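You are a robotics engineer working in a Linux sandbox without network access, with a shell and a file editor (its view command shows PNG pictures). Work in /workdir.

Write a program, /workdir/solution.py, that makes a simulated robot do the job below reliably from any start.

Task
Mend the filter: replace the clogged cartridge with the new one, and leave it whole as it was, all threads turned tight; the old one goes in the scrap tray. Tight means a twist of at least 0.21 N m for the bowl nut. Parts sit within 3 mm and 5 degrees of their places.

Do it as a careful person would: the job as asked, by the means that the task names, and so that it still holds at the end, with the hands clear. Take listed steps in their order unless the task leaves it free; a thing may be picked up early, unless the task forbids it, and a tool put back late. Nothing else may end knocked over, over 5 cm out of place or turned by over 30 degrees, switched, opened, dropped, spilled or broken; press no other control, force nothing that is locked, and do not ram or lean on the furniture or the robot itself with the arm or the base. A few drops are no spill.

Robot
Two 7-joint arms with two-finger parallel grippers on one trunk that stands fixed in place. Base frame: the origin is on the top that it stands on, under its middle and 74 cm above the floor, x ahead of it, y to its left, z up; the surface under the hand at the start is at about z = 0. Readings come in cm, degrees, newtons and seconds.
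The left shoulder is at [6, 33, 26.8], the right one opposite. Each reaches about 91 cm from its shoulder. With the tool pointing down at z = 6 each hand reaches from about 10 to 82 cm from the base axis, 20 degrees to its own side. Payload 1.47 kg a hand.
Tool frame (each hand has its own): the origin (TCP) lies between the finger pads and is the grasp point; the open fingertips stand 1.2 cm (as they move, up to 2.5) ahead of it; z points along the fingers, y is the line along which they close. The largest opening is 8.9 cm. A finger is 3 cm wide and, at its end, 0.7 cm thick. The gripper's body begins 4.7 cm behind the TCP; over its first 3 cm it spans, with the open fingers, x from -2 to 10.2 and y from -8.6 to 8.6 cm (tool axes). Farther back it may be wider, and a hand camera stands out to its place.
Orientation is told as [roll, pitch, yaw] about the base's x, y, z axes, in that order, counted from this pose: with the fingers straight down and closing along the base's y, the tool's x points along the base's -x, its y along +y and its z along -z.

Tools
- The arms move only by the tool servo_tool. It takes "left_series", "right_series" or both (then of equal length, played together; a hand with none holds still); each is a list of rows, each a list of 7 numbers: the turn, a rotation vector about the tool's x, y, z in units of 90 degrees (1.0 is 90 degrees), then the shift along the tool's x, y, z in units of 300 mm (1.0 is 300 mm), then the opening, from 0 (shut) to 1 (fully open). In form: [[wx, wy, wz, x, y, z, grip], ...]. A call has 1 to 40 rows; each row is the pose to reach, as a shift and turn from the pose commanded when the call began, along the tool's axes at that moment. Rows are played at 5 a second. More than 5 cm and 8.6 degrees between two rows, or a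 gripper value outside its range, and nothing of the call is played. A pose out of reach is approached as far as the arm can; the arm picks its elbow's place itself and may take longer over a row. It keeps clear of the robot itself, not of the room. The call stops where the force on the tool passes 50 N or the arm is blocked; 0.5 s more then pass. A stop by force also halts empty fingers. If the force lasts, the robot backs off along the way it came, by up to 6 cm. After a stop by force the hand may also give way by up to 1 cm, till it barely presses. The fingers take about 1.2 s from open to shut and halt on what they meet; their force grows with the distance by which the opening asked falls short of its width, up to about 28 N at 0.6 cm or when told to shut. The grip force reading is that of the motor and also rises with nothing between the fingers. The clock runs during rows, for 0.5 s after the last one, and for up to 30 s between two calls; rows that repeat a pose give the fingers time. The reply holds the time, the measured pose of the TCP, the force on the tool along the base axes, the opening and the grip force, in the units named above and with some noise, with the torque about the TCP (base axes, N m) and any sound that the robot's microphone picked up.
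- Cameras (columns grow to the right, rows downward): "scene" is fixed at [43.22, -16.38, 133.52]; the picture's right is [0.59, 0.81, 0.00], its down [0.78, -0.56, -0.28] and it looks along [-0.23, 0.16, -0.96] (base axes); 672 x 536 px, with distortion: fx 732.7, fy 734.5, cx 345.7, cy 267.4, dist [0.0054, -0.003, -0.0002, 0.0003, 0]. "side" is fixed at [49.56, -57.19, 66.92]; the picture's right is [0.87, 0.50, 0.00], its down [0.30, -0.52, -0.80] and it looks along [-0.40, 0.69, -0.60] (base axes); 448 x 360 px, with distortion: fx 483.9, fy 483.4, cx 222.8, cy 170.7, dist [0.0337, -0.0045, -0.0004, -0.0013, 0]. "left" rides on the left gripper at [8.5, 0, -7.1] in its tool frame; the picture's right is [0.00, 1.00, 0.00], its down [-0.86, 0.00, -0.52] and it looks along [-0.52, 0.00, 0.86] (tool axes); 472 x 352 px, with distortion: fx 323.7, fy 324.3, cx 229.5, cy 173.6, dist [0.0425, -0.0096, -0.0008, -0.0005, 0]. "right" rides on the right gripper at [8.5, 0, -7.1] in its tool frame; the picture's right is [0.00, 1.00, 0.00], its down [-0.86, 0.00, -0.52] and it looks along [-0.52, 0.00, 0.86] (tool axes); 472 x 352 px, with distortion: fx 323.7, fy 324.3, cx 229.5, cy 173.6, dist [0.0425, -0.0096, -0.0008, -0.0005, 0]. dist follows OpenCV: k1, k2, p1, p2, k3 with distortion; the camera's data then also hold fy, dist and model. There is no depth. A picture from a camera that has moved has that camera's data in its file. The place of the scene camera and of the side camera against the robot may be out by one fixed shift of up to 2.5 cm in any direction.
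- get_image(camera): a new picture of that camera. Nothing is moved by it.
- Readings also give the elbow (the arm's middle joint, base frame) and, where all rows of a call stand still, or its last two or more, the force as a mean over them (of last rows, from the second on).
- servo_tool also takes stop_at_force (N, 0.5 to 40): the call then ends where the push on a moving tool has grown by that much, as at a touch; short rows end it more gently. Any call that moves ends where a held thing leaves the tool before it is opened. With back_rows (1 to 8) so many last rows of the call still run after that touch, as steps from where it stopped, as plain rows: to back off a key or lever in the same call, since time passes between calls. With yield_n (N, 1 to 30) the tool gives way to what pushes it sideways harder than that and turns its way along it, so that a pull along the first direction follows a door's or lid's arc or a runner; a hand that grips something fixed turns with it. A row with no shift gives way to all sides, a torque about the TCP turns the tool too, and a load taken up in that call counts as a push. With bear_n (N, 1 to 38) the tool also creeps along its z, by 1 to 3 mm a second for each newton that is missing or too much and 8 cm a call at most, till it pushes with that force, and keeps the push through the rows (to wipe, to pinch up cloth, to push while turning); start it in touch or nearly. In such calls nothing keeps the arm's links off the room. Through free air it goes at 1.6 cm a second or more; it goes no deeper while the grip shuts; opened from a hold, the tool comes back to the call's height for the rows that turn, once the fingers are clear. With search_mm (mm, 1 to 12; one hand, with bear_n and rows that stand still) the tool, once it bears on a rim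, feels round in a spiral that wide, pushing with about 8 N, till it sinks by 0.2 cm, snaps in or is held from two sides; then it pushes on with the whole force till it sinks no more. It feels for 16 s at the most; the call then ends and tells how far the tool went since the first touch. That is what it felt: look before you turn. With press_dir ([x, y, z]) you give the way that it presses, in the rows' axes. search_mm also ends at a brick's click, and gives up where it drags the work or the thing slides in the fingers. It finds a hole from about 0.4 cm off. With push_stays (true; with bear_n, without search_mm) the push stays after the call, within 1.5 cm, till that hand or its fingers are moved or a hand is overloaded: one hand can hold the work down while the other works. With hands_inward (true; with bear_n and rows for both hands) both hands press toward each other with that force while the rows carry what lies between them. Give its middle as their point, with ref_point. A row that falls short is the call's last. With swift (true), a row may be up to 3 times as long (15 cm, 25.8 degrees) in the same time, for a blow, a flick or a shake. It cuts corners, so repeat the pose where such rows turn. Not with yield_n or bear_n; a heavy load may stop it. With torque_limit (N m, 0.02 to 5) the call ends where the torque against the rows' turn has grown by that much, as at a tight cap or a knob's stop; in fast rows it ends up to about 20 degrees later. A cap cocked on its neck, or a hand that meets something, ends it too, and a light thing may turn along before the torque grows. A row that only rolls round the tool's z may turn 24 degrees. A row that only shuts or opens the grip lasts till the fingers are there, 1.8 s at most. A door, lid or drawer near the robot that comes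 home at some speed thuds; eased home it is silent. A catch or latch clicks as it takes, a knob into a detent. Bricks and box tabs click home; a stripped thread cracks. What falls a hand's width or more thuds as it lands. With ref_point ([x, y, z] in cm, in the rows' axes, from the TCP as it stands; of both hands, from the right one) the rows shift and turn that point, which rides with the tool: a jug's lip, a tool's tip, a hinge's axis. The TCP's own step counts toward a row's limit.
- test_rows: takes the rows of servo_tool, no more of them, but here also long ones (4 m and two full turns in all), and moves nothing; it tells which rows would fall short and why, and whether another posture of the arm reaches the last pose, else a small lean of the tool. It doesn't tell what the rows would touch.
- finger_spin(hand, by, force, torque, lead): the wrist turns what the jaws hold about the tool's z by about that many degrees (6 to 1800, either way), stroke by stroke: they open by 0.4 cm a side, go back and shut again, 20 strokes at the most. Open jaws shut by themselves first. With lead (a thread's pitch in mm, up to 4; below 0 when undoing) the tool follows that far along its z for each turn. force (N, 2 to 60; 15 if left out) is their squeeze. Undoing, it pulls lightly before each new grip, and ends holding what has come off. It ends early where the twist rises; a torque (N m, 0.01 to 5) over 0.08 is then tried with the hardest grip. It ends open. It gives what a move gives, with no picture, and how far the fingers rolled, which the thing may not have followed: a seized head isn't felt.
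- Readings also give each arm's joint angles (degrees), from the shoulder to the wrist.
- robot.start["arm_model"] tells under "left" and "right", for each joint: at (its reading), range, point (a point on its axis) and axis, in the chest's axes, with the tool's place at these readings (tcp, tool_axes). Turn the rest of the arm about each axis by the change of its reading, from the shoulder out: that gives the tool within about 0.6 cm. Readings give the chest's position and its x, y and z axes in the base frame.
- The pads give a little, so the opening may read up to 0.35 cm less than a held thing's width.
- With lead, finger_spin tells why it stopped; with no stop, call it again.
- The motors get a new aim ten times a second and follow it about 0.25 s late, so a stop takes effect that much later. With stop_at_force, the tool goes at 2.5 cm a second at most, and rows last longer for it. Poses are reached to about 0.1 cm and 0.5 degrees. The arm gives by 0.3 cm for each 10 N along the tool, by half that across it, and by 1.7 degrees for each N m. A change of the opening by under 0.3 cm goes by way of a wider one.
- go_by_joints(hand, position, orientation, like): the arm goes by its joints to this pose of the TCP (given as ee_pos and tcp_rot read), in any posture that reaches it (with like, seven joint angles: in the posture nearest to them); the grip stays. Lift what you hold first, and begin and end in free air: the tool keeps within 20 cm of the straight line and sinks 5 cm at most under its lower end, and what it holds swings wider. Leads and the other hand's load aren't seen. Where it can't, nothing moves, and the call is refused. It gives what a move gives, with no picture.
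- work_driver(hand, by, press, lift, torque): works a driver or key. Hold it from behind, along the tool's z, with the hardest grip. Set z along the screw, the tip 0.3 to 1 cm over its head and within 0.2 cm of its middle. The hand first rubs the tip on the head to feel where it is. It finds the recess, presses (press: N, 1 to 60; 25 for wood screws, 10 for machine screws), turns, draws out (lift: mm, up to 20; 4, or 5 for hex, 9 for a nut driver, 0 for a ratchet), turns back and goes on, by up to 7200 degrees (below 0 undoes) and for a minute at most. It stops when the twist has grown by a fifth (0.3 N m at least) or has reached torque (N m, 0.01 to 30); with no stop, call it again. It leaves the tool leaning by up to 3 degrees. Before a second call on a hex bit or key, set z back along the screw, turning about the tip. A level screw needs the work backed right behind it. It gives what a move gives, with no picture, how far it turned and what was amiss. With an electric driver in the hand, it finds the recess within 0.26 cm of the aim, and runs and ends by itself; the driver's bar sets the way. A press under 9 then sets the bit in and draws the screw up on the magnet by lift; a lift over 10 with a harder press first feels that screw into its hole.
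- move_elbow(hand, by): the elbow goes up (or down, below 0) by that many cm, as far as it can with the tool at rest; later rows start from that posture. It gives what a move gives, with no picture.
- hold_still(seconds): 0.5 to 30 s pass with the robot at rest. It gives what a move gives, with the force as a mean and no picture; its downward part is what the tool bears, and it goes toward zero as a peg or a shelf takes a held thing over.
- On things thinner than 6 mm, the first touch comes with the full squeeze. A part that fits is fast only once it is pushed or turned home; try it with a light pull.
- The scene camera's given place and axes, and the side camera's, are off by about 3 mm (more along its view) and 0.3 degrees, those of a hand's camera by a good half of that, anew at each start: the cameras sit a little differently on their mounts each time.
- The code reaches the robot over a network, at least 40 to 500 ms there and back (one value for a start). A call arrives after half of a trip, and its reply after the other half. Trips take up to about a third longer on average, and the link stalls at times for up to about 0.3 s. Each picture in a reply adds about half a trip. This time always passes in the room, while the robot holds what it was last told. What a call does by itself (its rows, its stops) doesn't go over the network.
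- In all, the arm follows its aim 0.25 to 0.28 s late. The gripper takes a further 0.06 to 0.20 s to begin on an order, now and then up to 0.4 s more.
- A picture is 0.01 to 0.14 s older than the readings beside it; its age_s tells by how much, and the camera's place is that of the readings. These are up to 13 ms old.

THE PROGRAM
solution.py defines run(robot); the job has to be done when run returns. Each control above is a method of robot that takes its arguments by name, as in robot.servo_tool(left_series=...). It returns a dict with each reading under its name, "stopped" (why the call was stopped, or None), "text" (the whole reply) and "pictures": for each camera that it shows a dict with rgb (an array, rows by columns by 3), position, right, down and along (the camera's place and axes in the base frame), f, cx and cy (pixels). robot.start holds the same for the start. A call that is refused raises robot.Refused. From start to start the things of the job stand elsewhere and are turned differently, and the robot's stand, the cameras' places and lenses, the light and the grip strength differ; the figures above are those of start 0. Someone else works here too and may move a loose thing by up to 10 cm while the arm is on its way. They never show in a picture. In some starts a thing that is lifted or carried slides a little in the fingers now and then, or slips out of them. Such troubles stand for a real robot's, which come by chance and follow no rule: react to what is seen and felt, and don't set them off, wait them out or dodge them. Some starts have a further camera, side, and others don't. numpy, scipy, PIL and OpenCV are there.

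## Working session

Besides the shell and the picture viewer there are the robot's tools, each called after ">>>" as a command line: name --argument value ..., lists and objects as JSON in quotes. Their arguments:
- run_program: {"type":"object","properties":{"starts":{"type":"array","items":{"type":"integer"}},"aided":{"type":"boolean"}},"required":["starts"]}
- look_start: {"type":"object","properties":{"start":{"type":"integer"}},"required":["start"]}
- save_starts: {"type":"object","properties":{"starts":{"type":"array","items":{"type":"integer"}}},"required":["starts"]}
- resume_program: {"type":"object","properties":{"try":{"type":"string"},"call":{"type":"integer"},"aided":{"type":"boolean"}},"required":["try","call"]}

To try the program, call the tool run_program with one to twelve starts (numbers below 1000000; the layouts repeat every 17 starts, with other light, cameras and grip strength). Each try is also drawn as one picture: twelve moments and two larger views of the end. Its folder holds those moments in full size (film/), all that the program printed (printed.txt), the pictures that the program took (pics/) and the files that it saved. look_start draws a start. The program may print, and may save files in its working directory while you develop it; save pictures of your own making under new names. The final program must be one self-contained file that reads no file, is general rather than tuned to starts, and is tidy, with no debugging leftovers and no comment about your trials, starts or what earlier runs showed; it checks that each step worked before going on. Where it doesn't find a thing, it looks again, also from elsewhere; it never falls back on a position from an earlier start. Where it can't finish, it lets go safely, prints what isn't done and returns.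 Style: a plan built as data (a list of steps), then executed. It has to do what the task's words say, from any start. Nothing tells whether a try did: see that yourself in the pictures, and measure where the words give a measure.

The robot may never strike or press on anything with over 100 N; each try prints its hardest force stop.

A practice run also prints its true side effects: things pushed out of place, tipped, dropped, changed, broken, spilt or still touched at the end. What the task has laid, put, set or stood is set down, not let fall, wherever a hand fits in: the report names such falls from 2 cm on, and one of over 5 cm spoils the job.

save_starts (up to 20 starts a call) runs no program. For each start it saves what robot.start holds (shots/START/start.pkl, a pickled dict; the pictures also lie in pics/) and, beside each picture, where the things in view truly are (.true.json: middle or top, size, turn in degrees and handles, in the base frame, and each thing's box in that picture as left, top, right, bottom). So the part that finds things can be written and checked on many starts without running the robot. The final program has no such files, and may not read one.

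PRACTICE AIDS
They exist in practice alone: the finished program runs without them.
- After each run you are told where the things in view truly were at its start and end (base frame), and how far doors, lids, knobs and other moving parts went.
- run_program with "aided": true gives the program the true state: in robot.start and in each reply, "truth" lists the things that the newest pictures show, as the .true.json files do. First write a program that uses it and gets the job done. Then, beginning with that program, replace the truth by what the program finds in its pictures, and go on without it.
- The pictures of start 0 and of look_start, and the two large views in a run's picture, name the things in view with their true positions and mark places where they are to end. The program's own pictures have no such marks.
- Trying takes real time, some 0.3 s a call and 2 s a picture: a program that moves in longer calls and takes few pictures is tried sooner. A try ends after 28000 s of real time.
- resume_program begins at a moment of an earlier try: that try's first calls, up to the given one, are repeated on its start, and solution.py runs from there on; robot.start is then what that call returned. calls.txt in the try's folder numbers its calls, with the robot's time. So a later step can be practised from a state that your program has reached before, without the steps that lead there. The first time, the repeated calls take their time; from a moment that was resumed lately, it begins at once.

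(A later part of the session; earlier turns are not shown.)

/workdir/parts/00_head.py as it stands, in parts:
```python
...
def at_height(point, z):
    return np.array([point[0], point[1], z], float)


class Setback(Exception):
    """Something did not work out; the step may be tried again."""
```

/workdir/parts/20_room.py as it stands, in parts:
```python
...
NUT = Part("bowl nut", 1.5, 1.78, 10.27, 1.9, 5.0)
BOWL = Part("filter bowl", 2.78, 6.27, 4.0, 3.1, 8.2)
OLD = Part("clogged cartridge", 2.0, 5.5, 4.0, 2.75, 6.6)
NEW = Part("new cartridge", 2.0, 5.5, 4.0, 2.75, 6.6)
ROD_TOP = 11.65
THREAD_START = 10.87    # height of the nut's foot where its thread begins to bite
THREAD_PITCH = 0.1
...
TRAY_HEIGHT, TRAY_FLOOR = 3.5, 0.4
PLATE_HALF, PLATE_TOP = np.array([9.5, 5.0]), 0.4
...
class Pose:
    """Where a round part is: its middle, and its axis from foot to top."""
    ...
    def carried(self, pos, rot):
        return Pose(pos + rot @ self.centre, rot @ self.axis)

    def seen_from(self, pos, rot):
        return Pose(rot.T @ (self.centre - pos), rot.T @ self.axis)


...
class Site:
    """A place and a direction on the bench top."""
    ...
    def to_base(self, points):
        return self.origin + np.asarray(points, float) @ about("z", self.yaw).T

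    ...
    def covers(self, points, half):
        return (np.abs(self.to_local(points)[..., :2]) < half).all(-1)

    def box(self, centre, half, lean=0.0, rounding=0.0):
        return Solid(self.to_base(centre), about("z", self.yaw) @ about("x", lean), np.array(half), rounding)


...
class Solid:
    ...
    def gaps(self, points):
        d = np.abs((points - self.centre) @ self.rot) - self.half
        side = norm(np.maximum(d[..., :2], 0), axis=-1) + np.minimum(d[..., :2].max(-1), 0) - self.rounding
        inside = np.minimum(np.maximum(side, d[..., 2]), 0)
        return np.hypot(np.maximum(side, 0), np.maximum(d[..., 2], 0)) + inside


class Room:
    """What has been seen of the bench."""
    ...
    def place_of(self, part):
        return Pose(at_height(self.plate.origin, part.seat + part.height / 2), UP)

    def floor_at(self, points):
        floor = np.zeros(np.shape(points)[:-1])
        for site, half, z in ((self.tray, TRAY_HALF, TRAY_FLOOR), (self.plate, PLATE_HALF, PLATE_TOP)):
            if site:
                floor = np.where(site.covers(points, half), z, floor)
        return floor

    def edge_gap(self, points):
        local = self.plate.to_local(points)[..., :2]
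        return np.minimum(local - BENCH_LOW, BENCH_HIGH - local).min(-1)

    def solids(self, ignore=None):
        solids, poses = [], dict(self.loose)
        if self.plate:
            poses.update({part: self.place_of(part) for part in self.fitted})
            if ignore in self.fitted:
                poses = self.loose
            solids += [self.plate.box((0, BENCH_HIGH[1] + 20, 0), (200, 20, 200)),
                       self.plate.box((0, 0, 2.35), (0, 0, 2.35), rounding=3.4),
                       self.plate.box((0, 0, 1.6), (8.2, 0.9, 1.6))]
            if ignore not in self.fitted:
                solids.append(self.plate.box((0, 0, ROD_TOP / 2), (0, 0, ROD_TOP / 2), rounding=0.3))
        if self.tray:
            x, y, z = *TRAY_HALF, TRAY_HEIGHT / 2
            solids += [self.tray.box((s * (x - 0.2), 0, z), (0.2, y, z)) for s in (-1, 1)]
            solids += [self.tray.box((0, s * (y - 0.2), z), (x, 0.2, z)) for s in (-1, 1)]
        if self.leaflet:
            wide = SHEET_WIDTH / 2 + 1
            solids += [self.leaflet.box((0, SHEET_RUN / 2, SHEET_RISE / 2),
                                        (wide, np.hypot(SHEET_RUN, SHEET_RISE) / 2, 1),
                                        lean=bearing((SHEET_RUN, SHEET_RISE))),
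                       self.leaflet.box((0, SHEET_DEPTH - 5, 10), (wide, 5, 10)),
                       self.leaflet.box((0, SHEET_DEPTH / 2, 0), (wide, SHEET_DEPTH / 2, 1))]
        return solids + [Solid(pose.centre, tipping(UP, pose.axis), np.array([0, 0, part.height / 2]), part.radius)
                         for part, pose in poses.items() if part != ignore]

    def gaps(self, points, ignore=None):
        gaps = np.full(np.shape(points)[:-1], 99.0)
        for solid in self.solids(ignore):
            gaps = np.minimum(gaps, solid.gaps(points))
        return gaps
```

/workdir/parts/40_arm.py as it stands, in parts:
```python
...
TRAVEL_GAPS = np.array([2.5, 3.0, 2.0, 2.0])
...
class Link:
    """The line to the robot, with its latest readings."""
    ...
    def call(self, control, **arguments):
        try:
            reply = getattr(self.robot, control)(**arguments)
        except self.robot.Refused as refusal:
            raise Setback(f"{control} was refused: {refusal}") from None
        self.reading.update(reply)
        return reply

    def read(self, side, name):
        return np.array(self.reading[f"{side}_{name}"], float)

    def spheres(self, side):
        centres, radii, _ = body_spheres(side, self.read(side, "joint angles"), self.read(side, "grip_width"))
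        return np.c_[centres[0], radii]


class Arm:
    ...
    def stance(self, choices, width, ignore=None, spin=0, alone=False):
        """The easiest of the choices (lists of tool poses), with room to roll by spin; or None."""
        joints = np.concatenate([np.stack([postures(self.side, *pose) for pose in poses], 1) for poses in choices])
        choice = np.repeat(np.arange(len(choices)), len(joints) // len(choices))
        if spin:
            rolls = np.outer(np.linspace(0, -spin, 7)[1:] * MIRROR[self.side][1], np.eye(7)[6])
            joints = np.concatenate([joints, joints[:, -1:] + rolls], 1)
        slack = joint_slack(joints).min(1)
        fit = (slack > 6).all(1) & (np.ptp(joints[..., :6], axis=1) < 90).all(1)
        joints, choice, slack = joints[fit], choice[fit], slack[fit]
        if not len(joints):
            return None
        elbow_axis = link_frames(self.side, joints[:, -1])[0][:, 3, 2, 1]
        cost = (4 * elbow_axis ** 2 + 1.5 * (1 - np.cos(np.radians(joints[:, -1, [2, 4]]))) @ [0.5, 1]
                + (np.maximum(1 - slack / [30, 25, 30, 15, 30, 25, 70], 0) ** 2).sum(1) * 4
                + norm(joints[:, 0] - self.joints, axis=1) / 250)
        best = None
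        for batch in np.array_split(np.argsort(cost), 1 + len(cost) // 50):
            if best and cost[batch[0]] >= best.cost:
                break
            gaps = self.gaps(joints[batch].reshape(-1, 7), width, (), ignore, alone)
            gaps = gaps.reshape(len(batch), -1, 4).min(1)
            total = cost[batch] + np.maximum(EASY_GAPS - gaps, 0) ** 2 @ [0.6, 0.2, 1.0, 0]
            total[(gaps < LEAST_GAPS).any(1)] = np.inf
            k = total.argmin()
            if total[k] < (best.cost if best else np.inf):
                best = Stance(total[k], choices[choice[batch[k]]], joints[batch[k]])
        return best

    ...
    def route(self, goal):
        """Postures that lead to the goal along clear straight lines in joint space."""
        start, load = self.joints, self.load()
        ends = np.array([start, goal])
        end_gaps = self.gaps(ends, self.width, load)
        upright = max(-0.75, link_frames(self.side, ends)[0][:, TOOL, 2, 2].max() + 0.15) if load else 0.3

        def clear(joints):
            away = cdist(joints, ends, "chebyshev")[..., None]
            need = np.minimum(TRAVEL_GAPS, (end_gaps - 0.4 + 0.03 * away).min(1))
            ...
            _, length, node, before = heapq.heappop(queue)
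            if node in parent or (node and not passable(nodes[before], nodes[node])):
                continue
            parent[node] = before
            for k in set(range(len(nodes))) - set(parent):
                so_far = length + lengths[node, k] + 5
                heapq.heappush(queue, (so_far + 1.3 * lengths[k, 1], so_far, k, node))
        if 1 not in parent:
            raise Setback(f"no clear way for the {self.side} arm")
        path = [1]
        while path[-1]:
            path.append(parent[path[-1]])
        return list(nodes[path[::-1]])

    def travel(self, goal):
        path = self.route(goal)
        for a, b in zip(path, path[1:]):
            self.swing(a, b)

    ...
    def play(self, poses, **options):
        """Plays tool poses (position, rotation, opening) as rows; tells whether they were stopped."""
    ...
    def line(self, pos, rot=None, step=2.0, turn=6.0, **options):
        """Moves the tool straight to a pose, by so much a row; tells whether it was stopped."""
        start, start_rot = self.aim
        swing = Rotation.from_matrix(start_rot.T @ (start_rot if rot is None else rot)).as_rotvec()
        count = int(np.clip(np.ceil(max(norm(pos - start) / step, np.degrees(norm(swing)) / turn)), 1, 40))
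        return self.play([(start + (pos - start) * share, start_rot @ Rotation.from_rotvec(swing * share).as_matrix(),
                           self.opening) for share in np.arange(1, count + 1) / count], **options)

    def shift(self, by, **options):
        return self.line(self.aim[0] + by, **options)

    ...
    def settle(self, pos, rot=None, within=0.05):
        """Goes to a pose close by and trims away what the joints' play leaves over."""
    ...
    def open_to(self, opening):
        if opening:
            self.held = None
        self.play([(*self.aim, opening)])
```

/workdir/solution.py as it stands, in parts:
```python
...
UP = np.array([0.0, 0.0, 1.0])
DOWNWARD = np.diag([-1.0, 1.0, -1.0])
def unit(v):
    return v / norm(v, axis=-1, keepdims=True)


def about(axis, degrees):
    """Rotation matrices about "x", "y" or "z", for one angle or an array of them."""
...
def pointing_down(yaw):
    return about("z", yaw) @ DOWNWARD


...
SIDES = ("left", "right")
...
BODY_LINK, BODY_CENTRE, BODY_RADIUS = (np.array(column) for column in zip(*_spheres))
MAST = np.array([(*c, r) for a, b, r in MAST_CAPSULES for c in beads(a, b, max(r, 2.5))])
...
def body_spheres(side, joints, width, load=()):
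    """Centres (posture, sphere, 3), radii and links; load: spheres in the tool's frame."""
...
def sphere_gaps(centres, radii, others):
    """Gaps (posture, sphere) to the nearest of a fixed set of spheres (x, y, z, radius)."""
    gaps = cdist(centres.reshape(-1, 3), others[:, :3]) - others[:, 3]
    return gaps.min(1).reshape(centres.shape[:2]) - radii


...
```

```bash
cd /workdir && cat > parts/50_job.py <<'E'
# ---------------------------------------------------------------- the job

FOLDS = [(-45, 120), (-30, 90), (-30, 120), (-15, 90)]      # joints 2 and 4 of a waiting arm
SPIN_OPENING = 4.2
TIGHT, SNUG = 0.21, 0.31    # N m: the least twist that is asked for, and the twist that is aimed at


def from_above(point, *heights, step=15):
    """Choices for a stance: the tool points down over a point, turned any way."""
    return [[(at_height(point, z), pointing_down(yaw)) for z in heights] for yaw in range(0, 360, step)]


def over_rod(part):
    """The TCP's height where a held part is well clear of the rod."""
    return ROD_TOP + 2.5 + part.height / 2 + part.grip


class Job:
    def __init__(self, robot):
        self.link, self.room = Link(robot), Room()
        self.eyes = Eyes(self.link, self.room)
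        self.arms = [Arm(self.link, self.room, side) for side in SIDES]
        self.fitter = self.nut_stance = self.stroke = None

    def other(self, arm):
        return self.arms[arm is self.arms[0]]

    # ---- getting about

    def park(self, arm, busy):
        """Folds an arm away from the busy spheres and from what the scene camera has to see."""
        roll = np.clip(arm.joints[6], -90, 90)
        options = np.array([arm.joints] + [[q1, q2, 0, q4, 0, 180 - q2 - q4, roll]
                                           for q1 in range(-165, 166, 15) for q2, q4 in FOLDS])
        centres, radii, links = body_spheres(arm.side, options, arm.width)
        centres, radii = centres[:, links >= 2], radii[links >= 2]
        crowding = np.maximum(12 - sphere_gaps(centres, radii, busy).min(1), 0)
        cost = 0.1 * crowding ** 2 + 0.5 * crowding + norm(options - arm.joints, axis=1) / 150
        for place in self.room.places():
            sight = np.c_[np.linspace(place, self.eyes.overhead, 30), np.linspace(7, 1, 30)]
            cost += np.clip(-sphere_gaps(centres, radii, sight).min(1) / 4, 0, 1.5)
        cost[1:] += 0.5 + 100 * (arm.gaps(options[1:], arm.width) < TRAVEL_GAPS + 1.5).any(1)
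        cost[0] += 3 * (arm.pos[2] < 25)
        for k in np.argsort(cost)[:4]:
            path = arm.route(options[k]) if k else [arm.joints]
            if path:
                return arm.follow(path)

    def go(self, arm, stance):
        """Takes an arm to the first pose of a stance, with the other arm out of the way."""
        sweep = np.vstack([np.linspace(arm.joints, stance.joints[0], 5), stance.joints[1::3]])
        centres, radii, _ = body_spheres(arm.side, sweep, arm.width)
        self.park(self.other(arm), np.c_[centres.reshape(-1, 3), np.tile(radii, len(sweep))])
        path = arm.route(stance.joints[0])
        if not path:
            raise Setback(f"no clear way for the {arm.side} arm")
        arm.follow(path)

    def free_spot(self, part, arms):
        """A bare place near the filter that these arms reach."""
        room = self.room
        grid = room.plate.to_base(np.mgrid[-40:41:2, -30:41:2, 0:1].reshape(3, -1).T)
        feet = np.vstack([self.link.spheres(side)[:(BODY_LINK < 2).sum()] for side in SIDES] + [MAST])
        space = np.minimum.reduce([room.gaps(grid + 2 * UP, part if part in room.loose else None), room.edge_gap(grid) - 4,
                                   sphere_gaps(grid[None], 0, feet)[0] - 2])
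        hidden = self.eyes.hidden_from_above(grid, feet)
        cost = norm(grid - room.plate.origin, axis=1) / 8 + 0.15 * np.maximum(11 - space, 0) ** 2 + 2 * hidden
        cost[(space < 6) | room.plate.covers(grid, PLATE_HALF + part.radius + 2.5)] = np.inf
        best, least = None, np.inf
        while cost.min() + len(arms) < least:
            spot = grid[cost.argmin()]
            z = part.height / 2 + part.grip
            stances = [arm.stance(from_above(spot, z + 7, z, step=30), part.opening, part, alone=True) for arm in arms]
            total = cost.min() + sum(stance.cost if stance else np.inf for stance in stances)
            if total < least:
                best, least = spot, total
            cost[norm(grid - spot, axis=1) < 5] = np.inf
        if best is None:
            raise Setback(f"no free place for the {part.name}")
        return best

    # ---- looking

    def outlooks(self, around):
        """Yields cameras to look through, and moves the arms between them for new views."""
        yield from self.eyes.fixed
        yield from SIDES

    def survey(self):
        room = self.room
        for camera in self.outlooks(None):
            self.eyes.survey(camera)
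            if room.plate and room.tray and NEW in room.loose:
                return
        raise Setback("they were not all seen")

    def find(self, part):
        for camera in self.outlooks(None):
            self.eyes.survey(camera)
            if part in self.room.loose:
                return self.room.loose[part]
        raise Setback(f"the {part.name} was not found")

    def measure_filter(self):
        """Chooses the arm for the filter, and finds the filter's axis with the camera on it."""
        origin, z = self.room.plate.origin, self.room.place_of(NUT).centre[2] + NUT.grip
        options = [(stance.cost + (150 - stroke) / 20, stroke, arm, stance)
                   for arm in self.arms for stroke in (150, 120, 90, 60)
                   if (stance := arm.stance(from_above(origin, over_rod(NUT), z, step=10), NUT.opening, NUT, stroke, True))]
        if not options:
            raise Setback("no arm reaches it")
        _, self.stroke, self.fitter, self.nut_stance = min(options, key=lambda option: option[0])
        arm = self.fitter
        arm.open_to(NUT.opening + 2)
        self.go(arm, self.nut_stance)
        rot, views = arm.aim[1], [self.eyes.view(arm.side)]
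        for roll in (0, -self.stroke / 2, -self.stroke / 2):
            arm.roll(roll)
            for sideways, height in ((-1.5, z + 3), (1.5, z + 3)):
                arm.line(at_height(origin, height) + sideways * arm.aim[1][:, 1])
                views.append(self.eyes.view(arm.side))
        arm.line(at_height(origin, z + 4))
        arm.roll(self.stroke)
        self.eyes.calibrate(views)

    # ---- taking and putting

    def grip(self, arm, part, pose):
        arm.open_to(0)
        if not -0.45 < arm.width - 2 * part.radius < 0.25:
            arm.open_to(part.opening)
            raise Setback(f"the fingers missed the {part.name}")
        arm.held, arm.hold = part, pose.seen_from(arm.pos, arm.rot)
        self.room.loose.pop(part, None)

    def check_hold(self, arm):
        arm.hold = self.eyes.in_hand(arm.side, arm.held, arm.hold)

    def pull_out(self, part):
        """Draws the topmost part of the filter off the rod."""
        arm, place = self.fitter, self.room.place_of(part)
        grasp = place.centre + part.grip * UP
        stance = arm.stance(from_above(grasp, over_rod(part), grasp[2]), part.opening, part, alone=True)
        if not stance:
            raise Setback(f"the {part.name} is out of reach")
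        arm.open_to(part.opening)
        self.go(arm, stance)
        self.eyes.locate(arm.side, part, place)
        arm.line(grasp + 5 * UP)
        if arm.line(grasp, step=0.5, stop_at_force=6):
            raise Setback(f"the fingers met something on their way to the {part.name}")
        self.grip(arm, part, place)
        self.lift_off(arm)

    def lift_off(self, arm):
        part = arm.held
        if arm.line(at_height(arm.aim[0], over_rod(part)), step=0.5, stop_at_force=15):
            raise Setback(f"the {part.name} does not come off")
        self.room.fitted.discard(part)
        self.check_hold(arm)

    def grasp_stance(self, arm, part, pose):
        z = pose.centre[2] + part.grip
        return arm.stance(from_above(pose.centre, z + 7, z), part.opening, part, alone=True)

    def pick_up(self, arm, part, stance):
        """Takes a loose part; gives up early where it is no longer under the hand."""
        arm.open_to(part.opening)
        self.go(arm, stance)
        planned = self.room.loose[part]
        for height in (3.2, 0):
            pose = self.eyes.locate(arm.side, part, self.room.loose.pop(part))
            if not pose:
                return
            self.room.loose[part] = pose
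            if norm(pose.centre - planned.centre) > 1.5:
                return
            grasp = stance.poses[1][0] + pose.centre - planned.centre
            if arm.line(grasp + height * UP, step=0.5, stop_at_force=5):
                raise Setback(f"the fingers met something on their way to the {part.name}")
        self.eyes.locate(arm.side, part, pose)
        self.grip(arm, part, pose)
        arm.shift(5 * UP, step=1)
        self.check_hold(arm)

    def fetch(self, part, arm):
        """Gets a part into this hand, by way of the other hand where it is out of reach."""
        other = self.other(arm)
        for _ in range(8):
            if arm.held == part:
                return
            if other.held == part:
                self.set_down(other, self.free_spot(part, self.arms))
            elif part in self.room.fitted:
                self.pull_out(part)
            else:
                pose = self.find(part)
                options = [(stance.cost + 5 * (taker is other), taker, stance) for taker in self.arms
                           if (stance := self.grasp_stance(taker, part, pose))]
                if not options:
                    raise Setback(f"the {part.name} is out of reach")
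                _, taker, stance = min(options, key=lambda option: option[0])
                self.pick_up(taker, part, stance)
        raise Setback(f"the {part.name} could not be picked up")

    def set_down(self, arm, spot):
        part = arm.held
        rest = Pose(at_height(spot, self.room.floor_at(spot) + part.height / 2), UP)
        stance = self.grasp_stance(arm, part, rest)
        if not stance:
            raise Setback(f"the place for the {part.name} is out of reach")
        self.go(arm, stance)
        self.check_hold(arm)
        self.eyes.survey("scene")
        down = rest.centre - arm.aim[1] @ arm.hold.centre
        if arm.line(down + 0.7 * UP, step=0.5, stop_at_force=4):
            raise Setback(f"something is in the way of the {part.name}")
        arm.line(down - 0.4 * UP, step=0.12, stop_at_force=2.5)
        self.room.loose[part] = rest
        arm.open_to(part.opening)
        arm.shift(7 * UP, step=1.2)
        self.eyes.locate(arm.side, part, rest)

    def set_aside(self, part):
        self.fetch(part, self.fitter)
        self.set_down(self.fitter, self.free_spot(part, [self.fitter]))

    def scrap(self, part):
        self.eyes.survey("scene")
        rest = Pose(at_height(self.room.tray.origin, TRAY_FLOOR + part.height / 2), UP)
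        arm = self.fitter if self.grasp_stance(self.fitter, part, rest) else self.other(self.fitter)
        self.fetch(part, arm)
        self.set_down(arm, self.room.tray.origin)

    def fit(self, part):
        """Lowers a part over the rod to where it rests."""
        arm, place = self.fitter, self.room.place_of(part)
        self.fetch(part, arm)
        foot = THREAD_START if part == NUT else part.seat
        rest = at_height(place.centre, foot + part.height / 2)
        stance = self.nut_stance if part == NUT else arm.stance(
            from_above(rest, over_rod(part), rest[2] + part.grip), part.opening, part, alone=True)
        if not stance:
            raise Setback("the filter is out of reach")
        self.go(arm, stance)
        self.check_hold(arm)
        down = rest - arm.aim[1] @ arm.hold.centre
        arm.settle(down + (ROD_TOP + 0.5 - foot) * UP)
        self.check_hold(arm)
        if not arm.line(down + 1.2 * UP, step=0.4, stop_at_force=4):
            arm.line(down - 0.4 * UP, step=0.12, stop_at_force=3)
        if arm.pos[2] > down[2] + 0.25:
            arm.line(at_height(down, over_rod(part)), step=0.5, stop_at_force=15)
            raise Setback(f"the {part.name} did not go home")
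        self.room.fitted.add(part)
        self.check_hold(arm)
        if part != NUT:
            arm.open_to(part.opening)
            arm.line(at_height(down, ROD_TOP + 5), step=1.2)
            self.eyes.locate(arm.side, part, place)

    # ---- the thread

    def regrip_nut(self, roll):
        arm = self.fitter
        hold = arm.hold
        arm.open_to(SPIN_OPENING)
        arm.line(at_height(self.room.plate.origin, arm.aim[0][2]), arm.aim[1] @ about("z", roll), turn=22)
        self.grip(arm, NUT, hold.carried(arm.pos, arm.rot))

    def unscrew(self):
        arm, place = self.fitter, self.room.place_of(NUT)
        grasp, rise = place.centre + NUT.grip * UP, THREAD_PITCH * self.stroke / 360
        arm.open_to(NUT.opening)
        arm.settle(grasp)
        self.eyes.locate(arm.side, NUT, place)
        self.grip(arm, NUT, place)
        for k in range(int(10 * 360 / self.stroke)):
            arm.roll(-self.stroke, rise)
            level = arm.aim[0]
            if not arm.shift(0.5 * UP, step=0.12, stop_at_force=3):
                return self.lift_off(arm)
            arm.line(level)
            self.regrip_nut(self.stroke)
        raise Setback("it does not come off its thread")

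    def tighten(self):
        arm = self.fitter
        turned = 0
        while not arm.roll(self.stroke, -THREAD_PITCH * self.stroke / 360, turn=15, torque_limit=0.12):
            turned += self.stroke
            if turned > 10 * 360:
                raise Setback("it does not take its thread")
            self.regrip_nut(-self.stroke)
        back = Rotation.from_matrix(arm.aim[1].T @ self.nut_stance.poses[1][1]).as_rotvec(degrees=True)[2] - self.stroke
        self.regrip_nut(30 * np.ceil(back / 30))
        for _ in range(20):
            pos, rot = arm.aim[0], arm.aim[1] @ about("z", 3)
            arm.play([(pos, rot, 0)] * 5)
            if arm.twist > SNUG:
                break
        else:
            raise Setback("the twist did not rise")
        arm.open_to(NUT.opening)
        arm.shift(5 * UP, step=1)
        self.eyes.locate(arm.side, NUT, self.room.place_of(NUT))

    def stand_clear(self):
        for arm in self.arms:
            self.park(arm, np.array([[*self.room.plate.origin, 15]]))
        self.eyes.survey("scene")


PLAN = [
    ("find the filter, the tray and the new cartridge", Job.survey),
    ("measure where the filter stands", Job.measure_filter),
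    ("unscrew the bowl nut", Job.unscrew),
    ("set the bowl nut aside", Job.set_aside, NUT),
    ("set the bowl aside", Job.set_aside, BOWL),
    ("put the clogged cartridge in the scrap tray", Job.scrap, OLD),
    ("fit the new cartridge", Job.fit, NEW),
    ("fit the bowl", Job.fit, BOWL),
    ("set the bowl nut on its thread", Job.fit, NUT),
    ("turn the bowl nut tight", Job.tighten),
    ("take the hands clear", Job.stand_clear),
]


def run(robot):
    job = Job(robot)
    for title, action, *arguments in PLAN:
        print("STEP", title)
        action(job, *arguments)
E
python3 - <<'E'
import re
p='/workdir/parts/40_arm.py';s=open(p).read()
s=s.replace('''        """Postures that lead to the goal along clear straight lines in joint space."""''','''        """Postures that lead to the goal along clear straight lines in joint space; or None."""''')
s=s.replace('''            raise Setback(f"no clear way for the {self.side} arm")
        path = [1]''','''            return None
        path = [1]''')
s=s.replace('''    def travel(self, goal):
        path = self.route(goal)
        for a, b''','''    def follow(self, path):
        for a, b''')
open(p,'w').write(s)
p='/workdir/parts/20_room.py';s=open(p).read()
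s=s.replace('''    def floor_at(self''','''    def places(self):
        return [site.origin for site in (self.plate, self.tray) if site] + [pose.centre for pose in self.loose.values()]

    def floor_at(self''')
s=s.replace('''            if ignore in self.fitted:
                poses = self.loose
''','''            if ignore:
                poses = {part: pose for part, pose in poses.items() if part in self.loose or ignore != NUT}
''').replace("if ignore not in self.fitted:","if True:")
open(p,'w').write(s)
E
cat > dev/stub.py <<'E'
class Eyes:
    def __init__(self, link, room):
        self.link, self.room = link, room
        pics = link.robot.start["pictures"]
        self.fixed = [c for c in ("scene", "side") if c in pics]
        self.overhead = np.array(pics["scene"]["position"])

    def hidden_from_above(self, points, spheres):
        d = unit(points - self.overhead); c = spheres[:, :3] - self.overhead
        return (norm(c, axis=1) ** 2 - (d @ c.T) ** 2 < (spheres[:, 3] + 3) ** 2).any(1)

    def view(self, camera):
        return self.link.call("get_image", camera=camera)

    def pose(self, part):
        t = TRUTH[part.name]
        if t["tilt"] > 20: raise RuntimeError(f"fallen {t}")
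        return Pose(at_height(t["centre"], np.mean(t["foot_top_z"])), UP)

    def survey(self, camera):
        self.view(camera)
        if camera == "scene" and "side" in self.fixed: self.view("side")
        room, th = self.room, TRUTH
        if not room.plate: room.plate = Site(at_height(th['bowl nut']['centre'], 0), th['bowl nut']['yaw'])
        room.tray = Site(at_height(th['scrap']['top'], 0), th['scrap']['yaw'])
        L = th.get('vacuum filter leaflet')
        if L: room.leaflet = Site(at_height(L['centre'], 0) - about('z', L['yaw']) @ [0, 9.65, 0], L['yaw'])
        for part in (NUT, BOWL, OLD, NEW):
            if part not in room.fitted and th[part.name]["foot_top_z"][0] < .6: room.loose[part] = self.pose(part)

    def calibrate(self, views): pass

    def locate(self, side, part, guess):
        self.view(side)
        return self.pose(part)

    def in_hand(self, side, part, hold):
        self.view(side)
        rot = Rotation.from_euler("xyz", self.link.read(side, "tcp_rot"), degrees=True).as_matrix() @ DOWNWARD
        h = self.pose(part).seen_from(self.link.read(side, "ee_pos"), rot)
        print("   HOLD", part.name, h.centre.round(2), "was", hold.centre.round(2), TRUTH[part.name]["tilt"])
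        return h if norm(h.centre - hold.centre) > .15 else hold


E
cat > dev/log.py <<'E'


# ---- development logging
import pickle as _pk, time as _tm, traceback as _tb
np.set_printoptions(precision=2, suppress=True, linewidth=200)
TRUTH = {}
_N = [0]
_call0, _run0 = Link.call, run
def _truth(reply):
    out = []
    for t in reply.get("truth") or []:
        old = TRUTH.get(t["name"])
        if old and (old.get("centre", old.get("top")) != t.get("centre", t.get("top")) or old.get("tilt") != t.get("tilt") or old["yaw"] != t["yaw"]):
            out.append(f'{t["name"][:6]}{t.get("centre", t.get("top"))} y{t["yaw"]:.0f} t{t.get("tilt")}')
        TRUTH[t["name"]] = t
    return " ".join(out)
def _call(self, control, **kw):
    cpu = _tm.process_time() - _N[1]
    r = _call0(self, control, **kw)
    _N[0] += 1
    tr = _truth(r)
    if control == "get_image":
        p = dict(r["pictures"][kw["camera"]]); p["rgb"] = cv2.imencode(".png", p["rgb"])[1]
        who = [f.name for f in _tb.extract_stack()[-6:-1]]
        _pk.dump(dict(pic=p, camera=kw["camera"], reading={k: v for k, v in self.reading.items() if k not in ("pictures", "arm_model", "truth")}, truth=dict(TRUTH), who=who), open(f'v{_N[0]:04d}_{kw["camera"]}.pkl', "wb"))
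        print(f'{_N[0]} {r.get("clock")} image {kw["camera"]} {tr}' + (f' cpu {cpu:.1f}' if cpu > 1 else ''))
    else:
        s = kw.get("hand") or ("left" if "left_series" in kw else "right" if "right_series" in kw else _N[2]); _N[2] = s
        g = lambda n: r.get(f"{s}_{n}")
        ex = " | ".join(l for l in r["text"].split("\n") if not l.startswith(("left_", "right_", "chest", "clock")))
        opts = {k: v for k, v in kw.items() if not k.endswith("series") and k not in ("hand", "position", "orientation", "like")}
        q = ""
        if control == "go_by_joints": q = f'q{np.round(g("joint angles")).astype(int).tolist()} dq {np.abs(np.subtract(g("joint angles"), kw["like"])).max():.0f}'
        print(f'{_N[0]} {r.get("clock")} {control[:5]} {s[0]} {g("ee_pos")} {g("tcp_rot")} F{g("wrist_force")} T{g("ft_torque")[2]} w{g("grip_width")}/{g("finger_force")} {q} {opts or ""} {"STOP" if r["stopped"] else ""} {ex[:150]} {tr}' + (f' cpu {cpu:.1f}' if cpu > 1 else ''))
    _N[1] = _tm.process_time()
    return r
Link.call = _call
def run(robot):
    _N[:] = [0, _tm.process_time(), "left"]
    _truth(robot.start)
    _run0(robot)
E
cat > build.sh <<'E'
#!/bin/bash
cd /workdir
case $1 in
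 stub) cat parts/00* parts/10* parts/20* dev/stub.py parts/40* parts/50* dev/log.py > solution.py;;
 log) cat parts/*.py dev/log.py $2 > solution.py;;
 final) cat parts/*.py > solution.py;;
esac
python3 -c "import ast;ast.parse(open('/workdir/solution.py').read())" && wc -l solution.py
E
chmod +x build.sh; ./build.sh stub; python3 --version
```

```text
973 solution.py
Python 3.13.15
```

```bash
cd /workdir && python3 - <<'E'
p='/workdir/parts/20_room.py';s=open(p).read()
s=s.replace('''            if ignore:
                poses = {part: pose for part, pose in poses.items() if part in self.loose or ignore != NUT}
''','')
s=s.replace('''(8.2, 0.9, 1.6))]
            if True:
                solids.append(self.plate.box((0, 0, ROD_TOP / 2), (0, 0, ROD_TOP / 2), rounding=0.3))
''','''(8.2, 0.9, 1.6)),
                       self.plate.box((0, 0, ROD_TOP / 2), (0, 0, ROD_TOP / 2), rounding=0.3)]
''')
open(p,'w').write(s)
E
./build.sh stub; grep -n "def solids" -A12 solution.py
```

```text
970 solution.py
292:    def solids(self, ignore=None):
293-        solids, poses = [], dict(self.loose)
294-        if self.plate:
295-            poses.update({part: self.place_of(part) for part in self.fitted})
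296-            solids += [self.plate.box((0, BENCH_HIGH[1] + 20, 0), (200, 20, 200)),
297-                       self.plate.box((0, 0, 2.35), (0, 0, 2.35), rounding=3.4),
298-                       self.plate.box((0, 0, 1.6), (8.2, 0.9, 1.6)),
299-                       self.plate.box((0, 0, ROD_TOP / 2), (0, 0, ROD_TOP / 2), rounding=0.3)]
300-        if self.tray:
301-            x, y, z = *TRAY_HALF, TRAY_HEIGHT / 2
302-            solids += [self.tray.box((s * (x - 0.2), 0, z), (0.2, y, z)) for s in (-1, 1)]
303-            solids += [self.tray.box((0, s * (y - 0.2), z), (x, 0.2, z)) for s in (-1, 1)]
304-        if self.leaflet:
```

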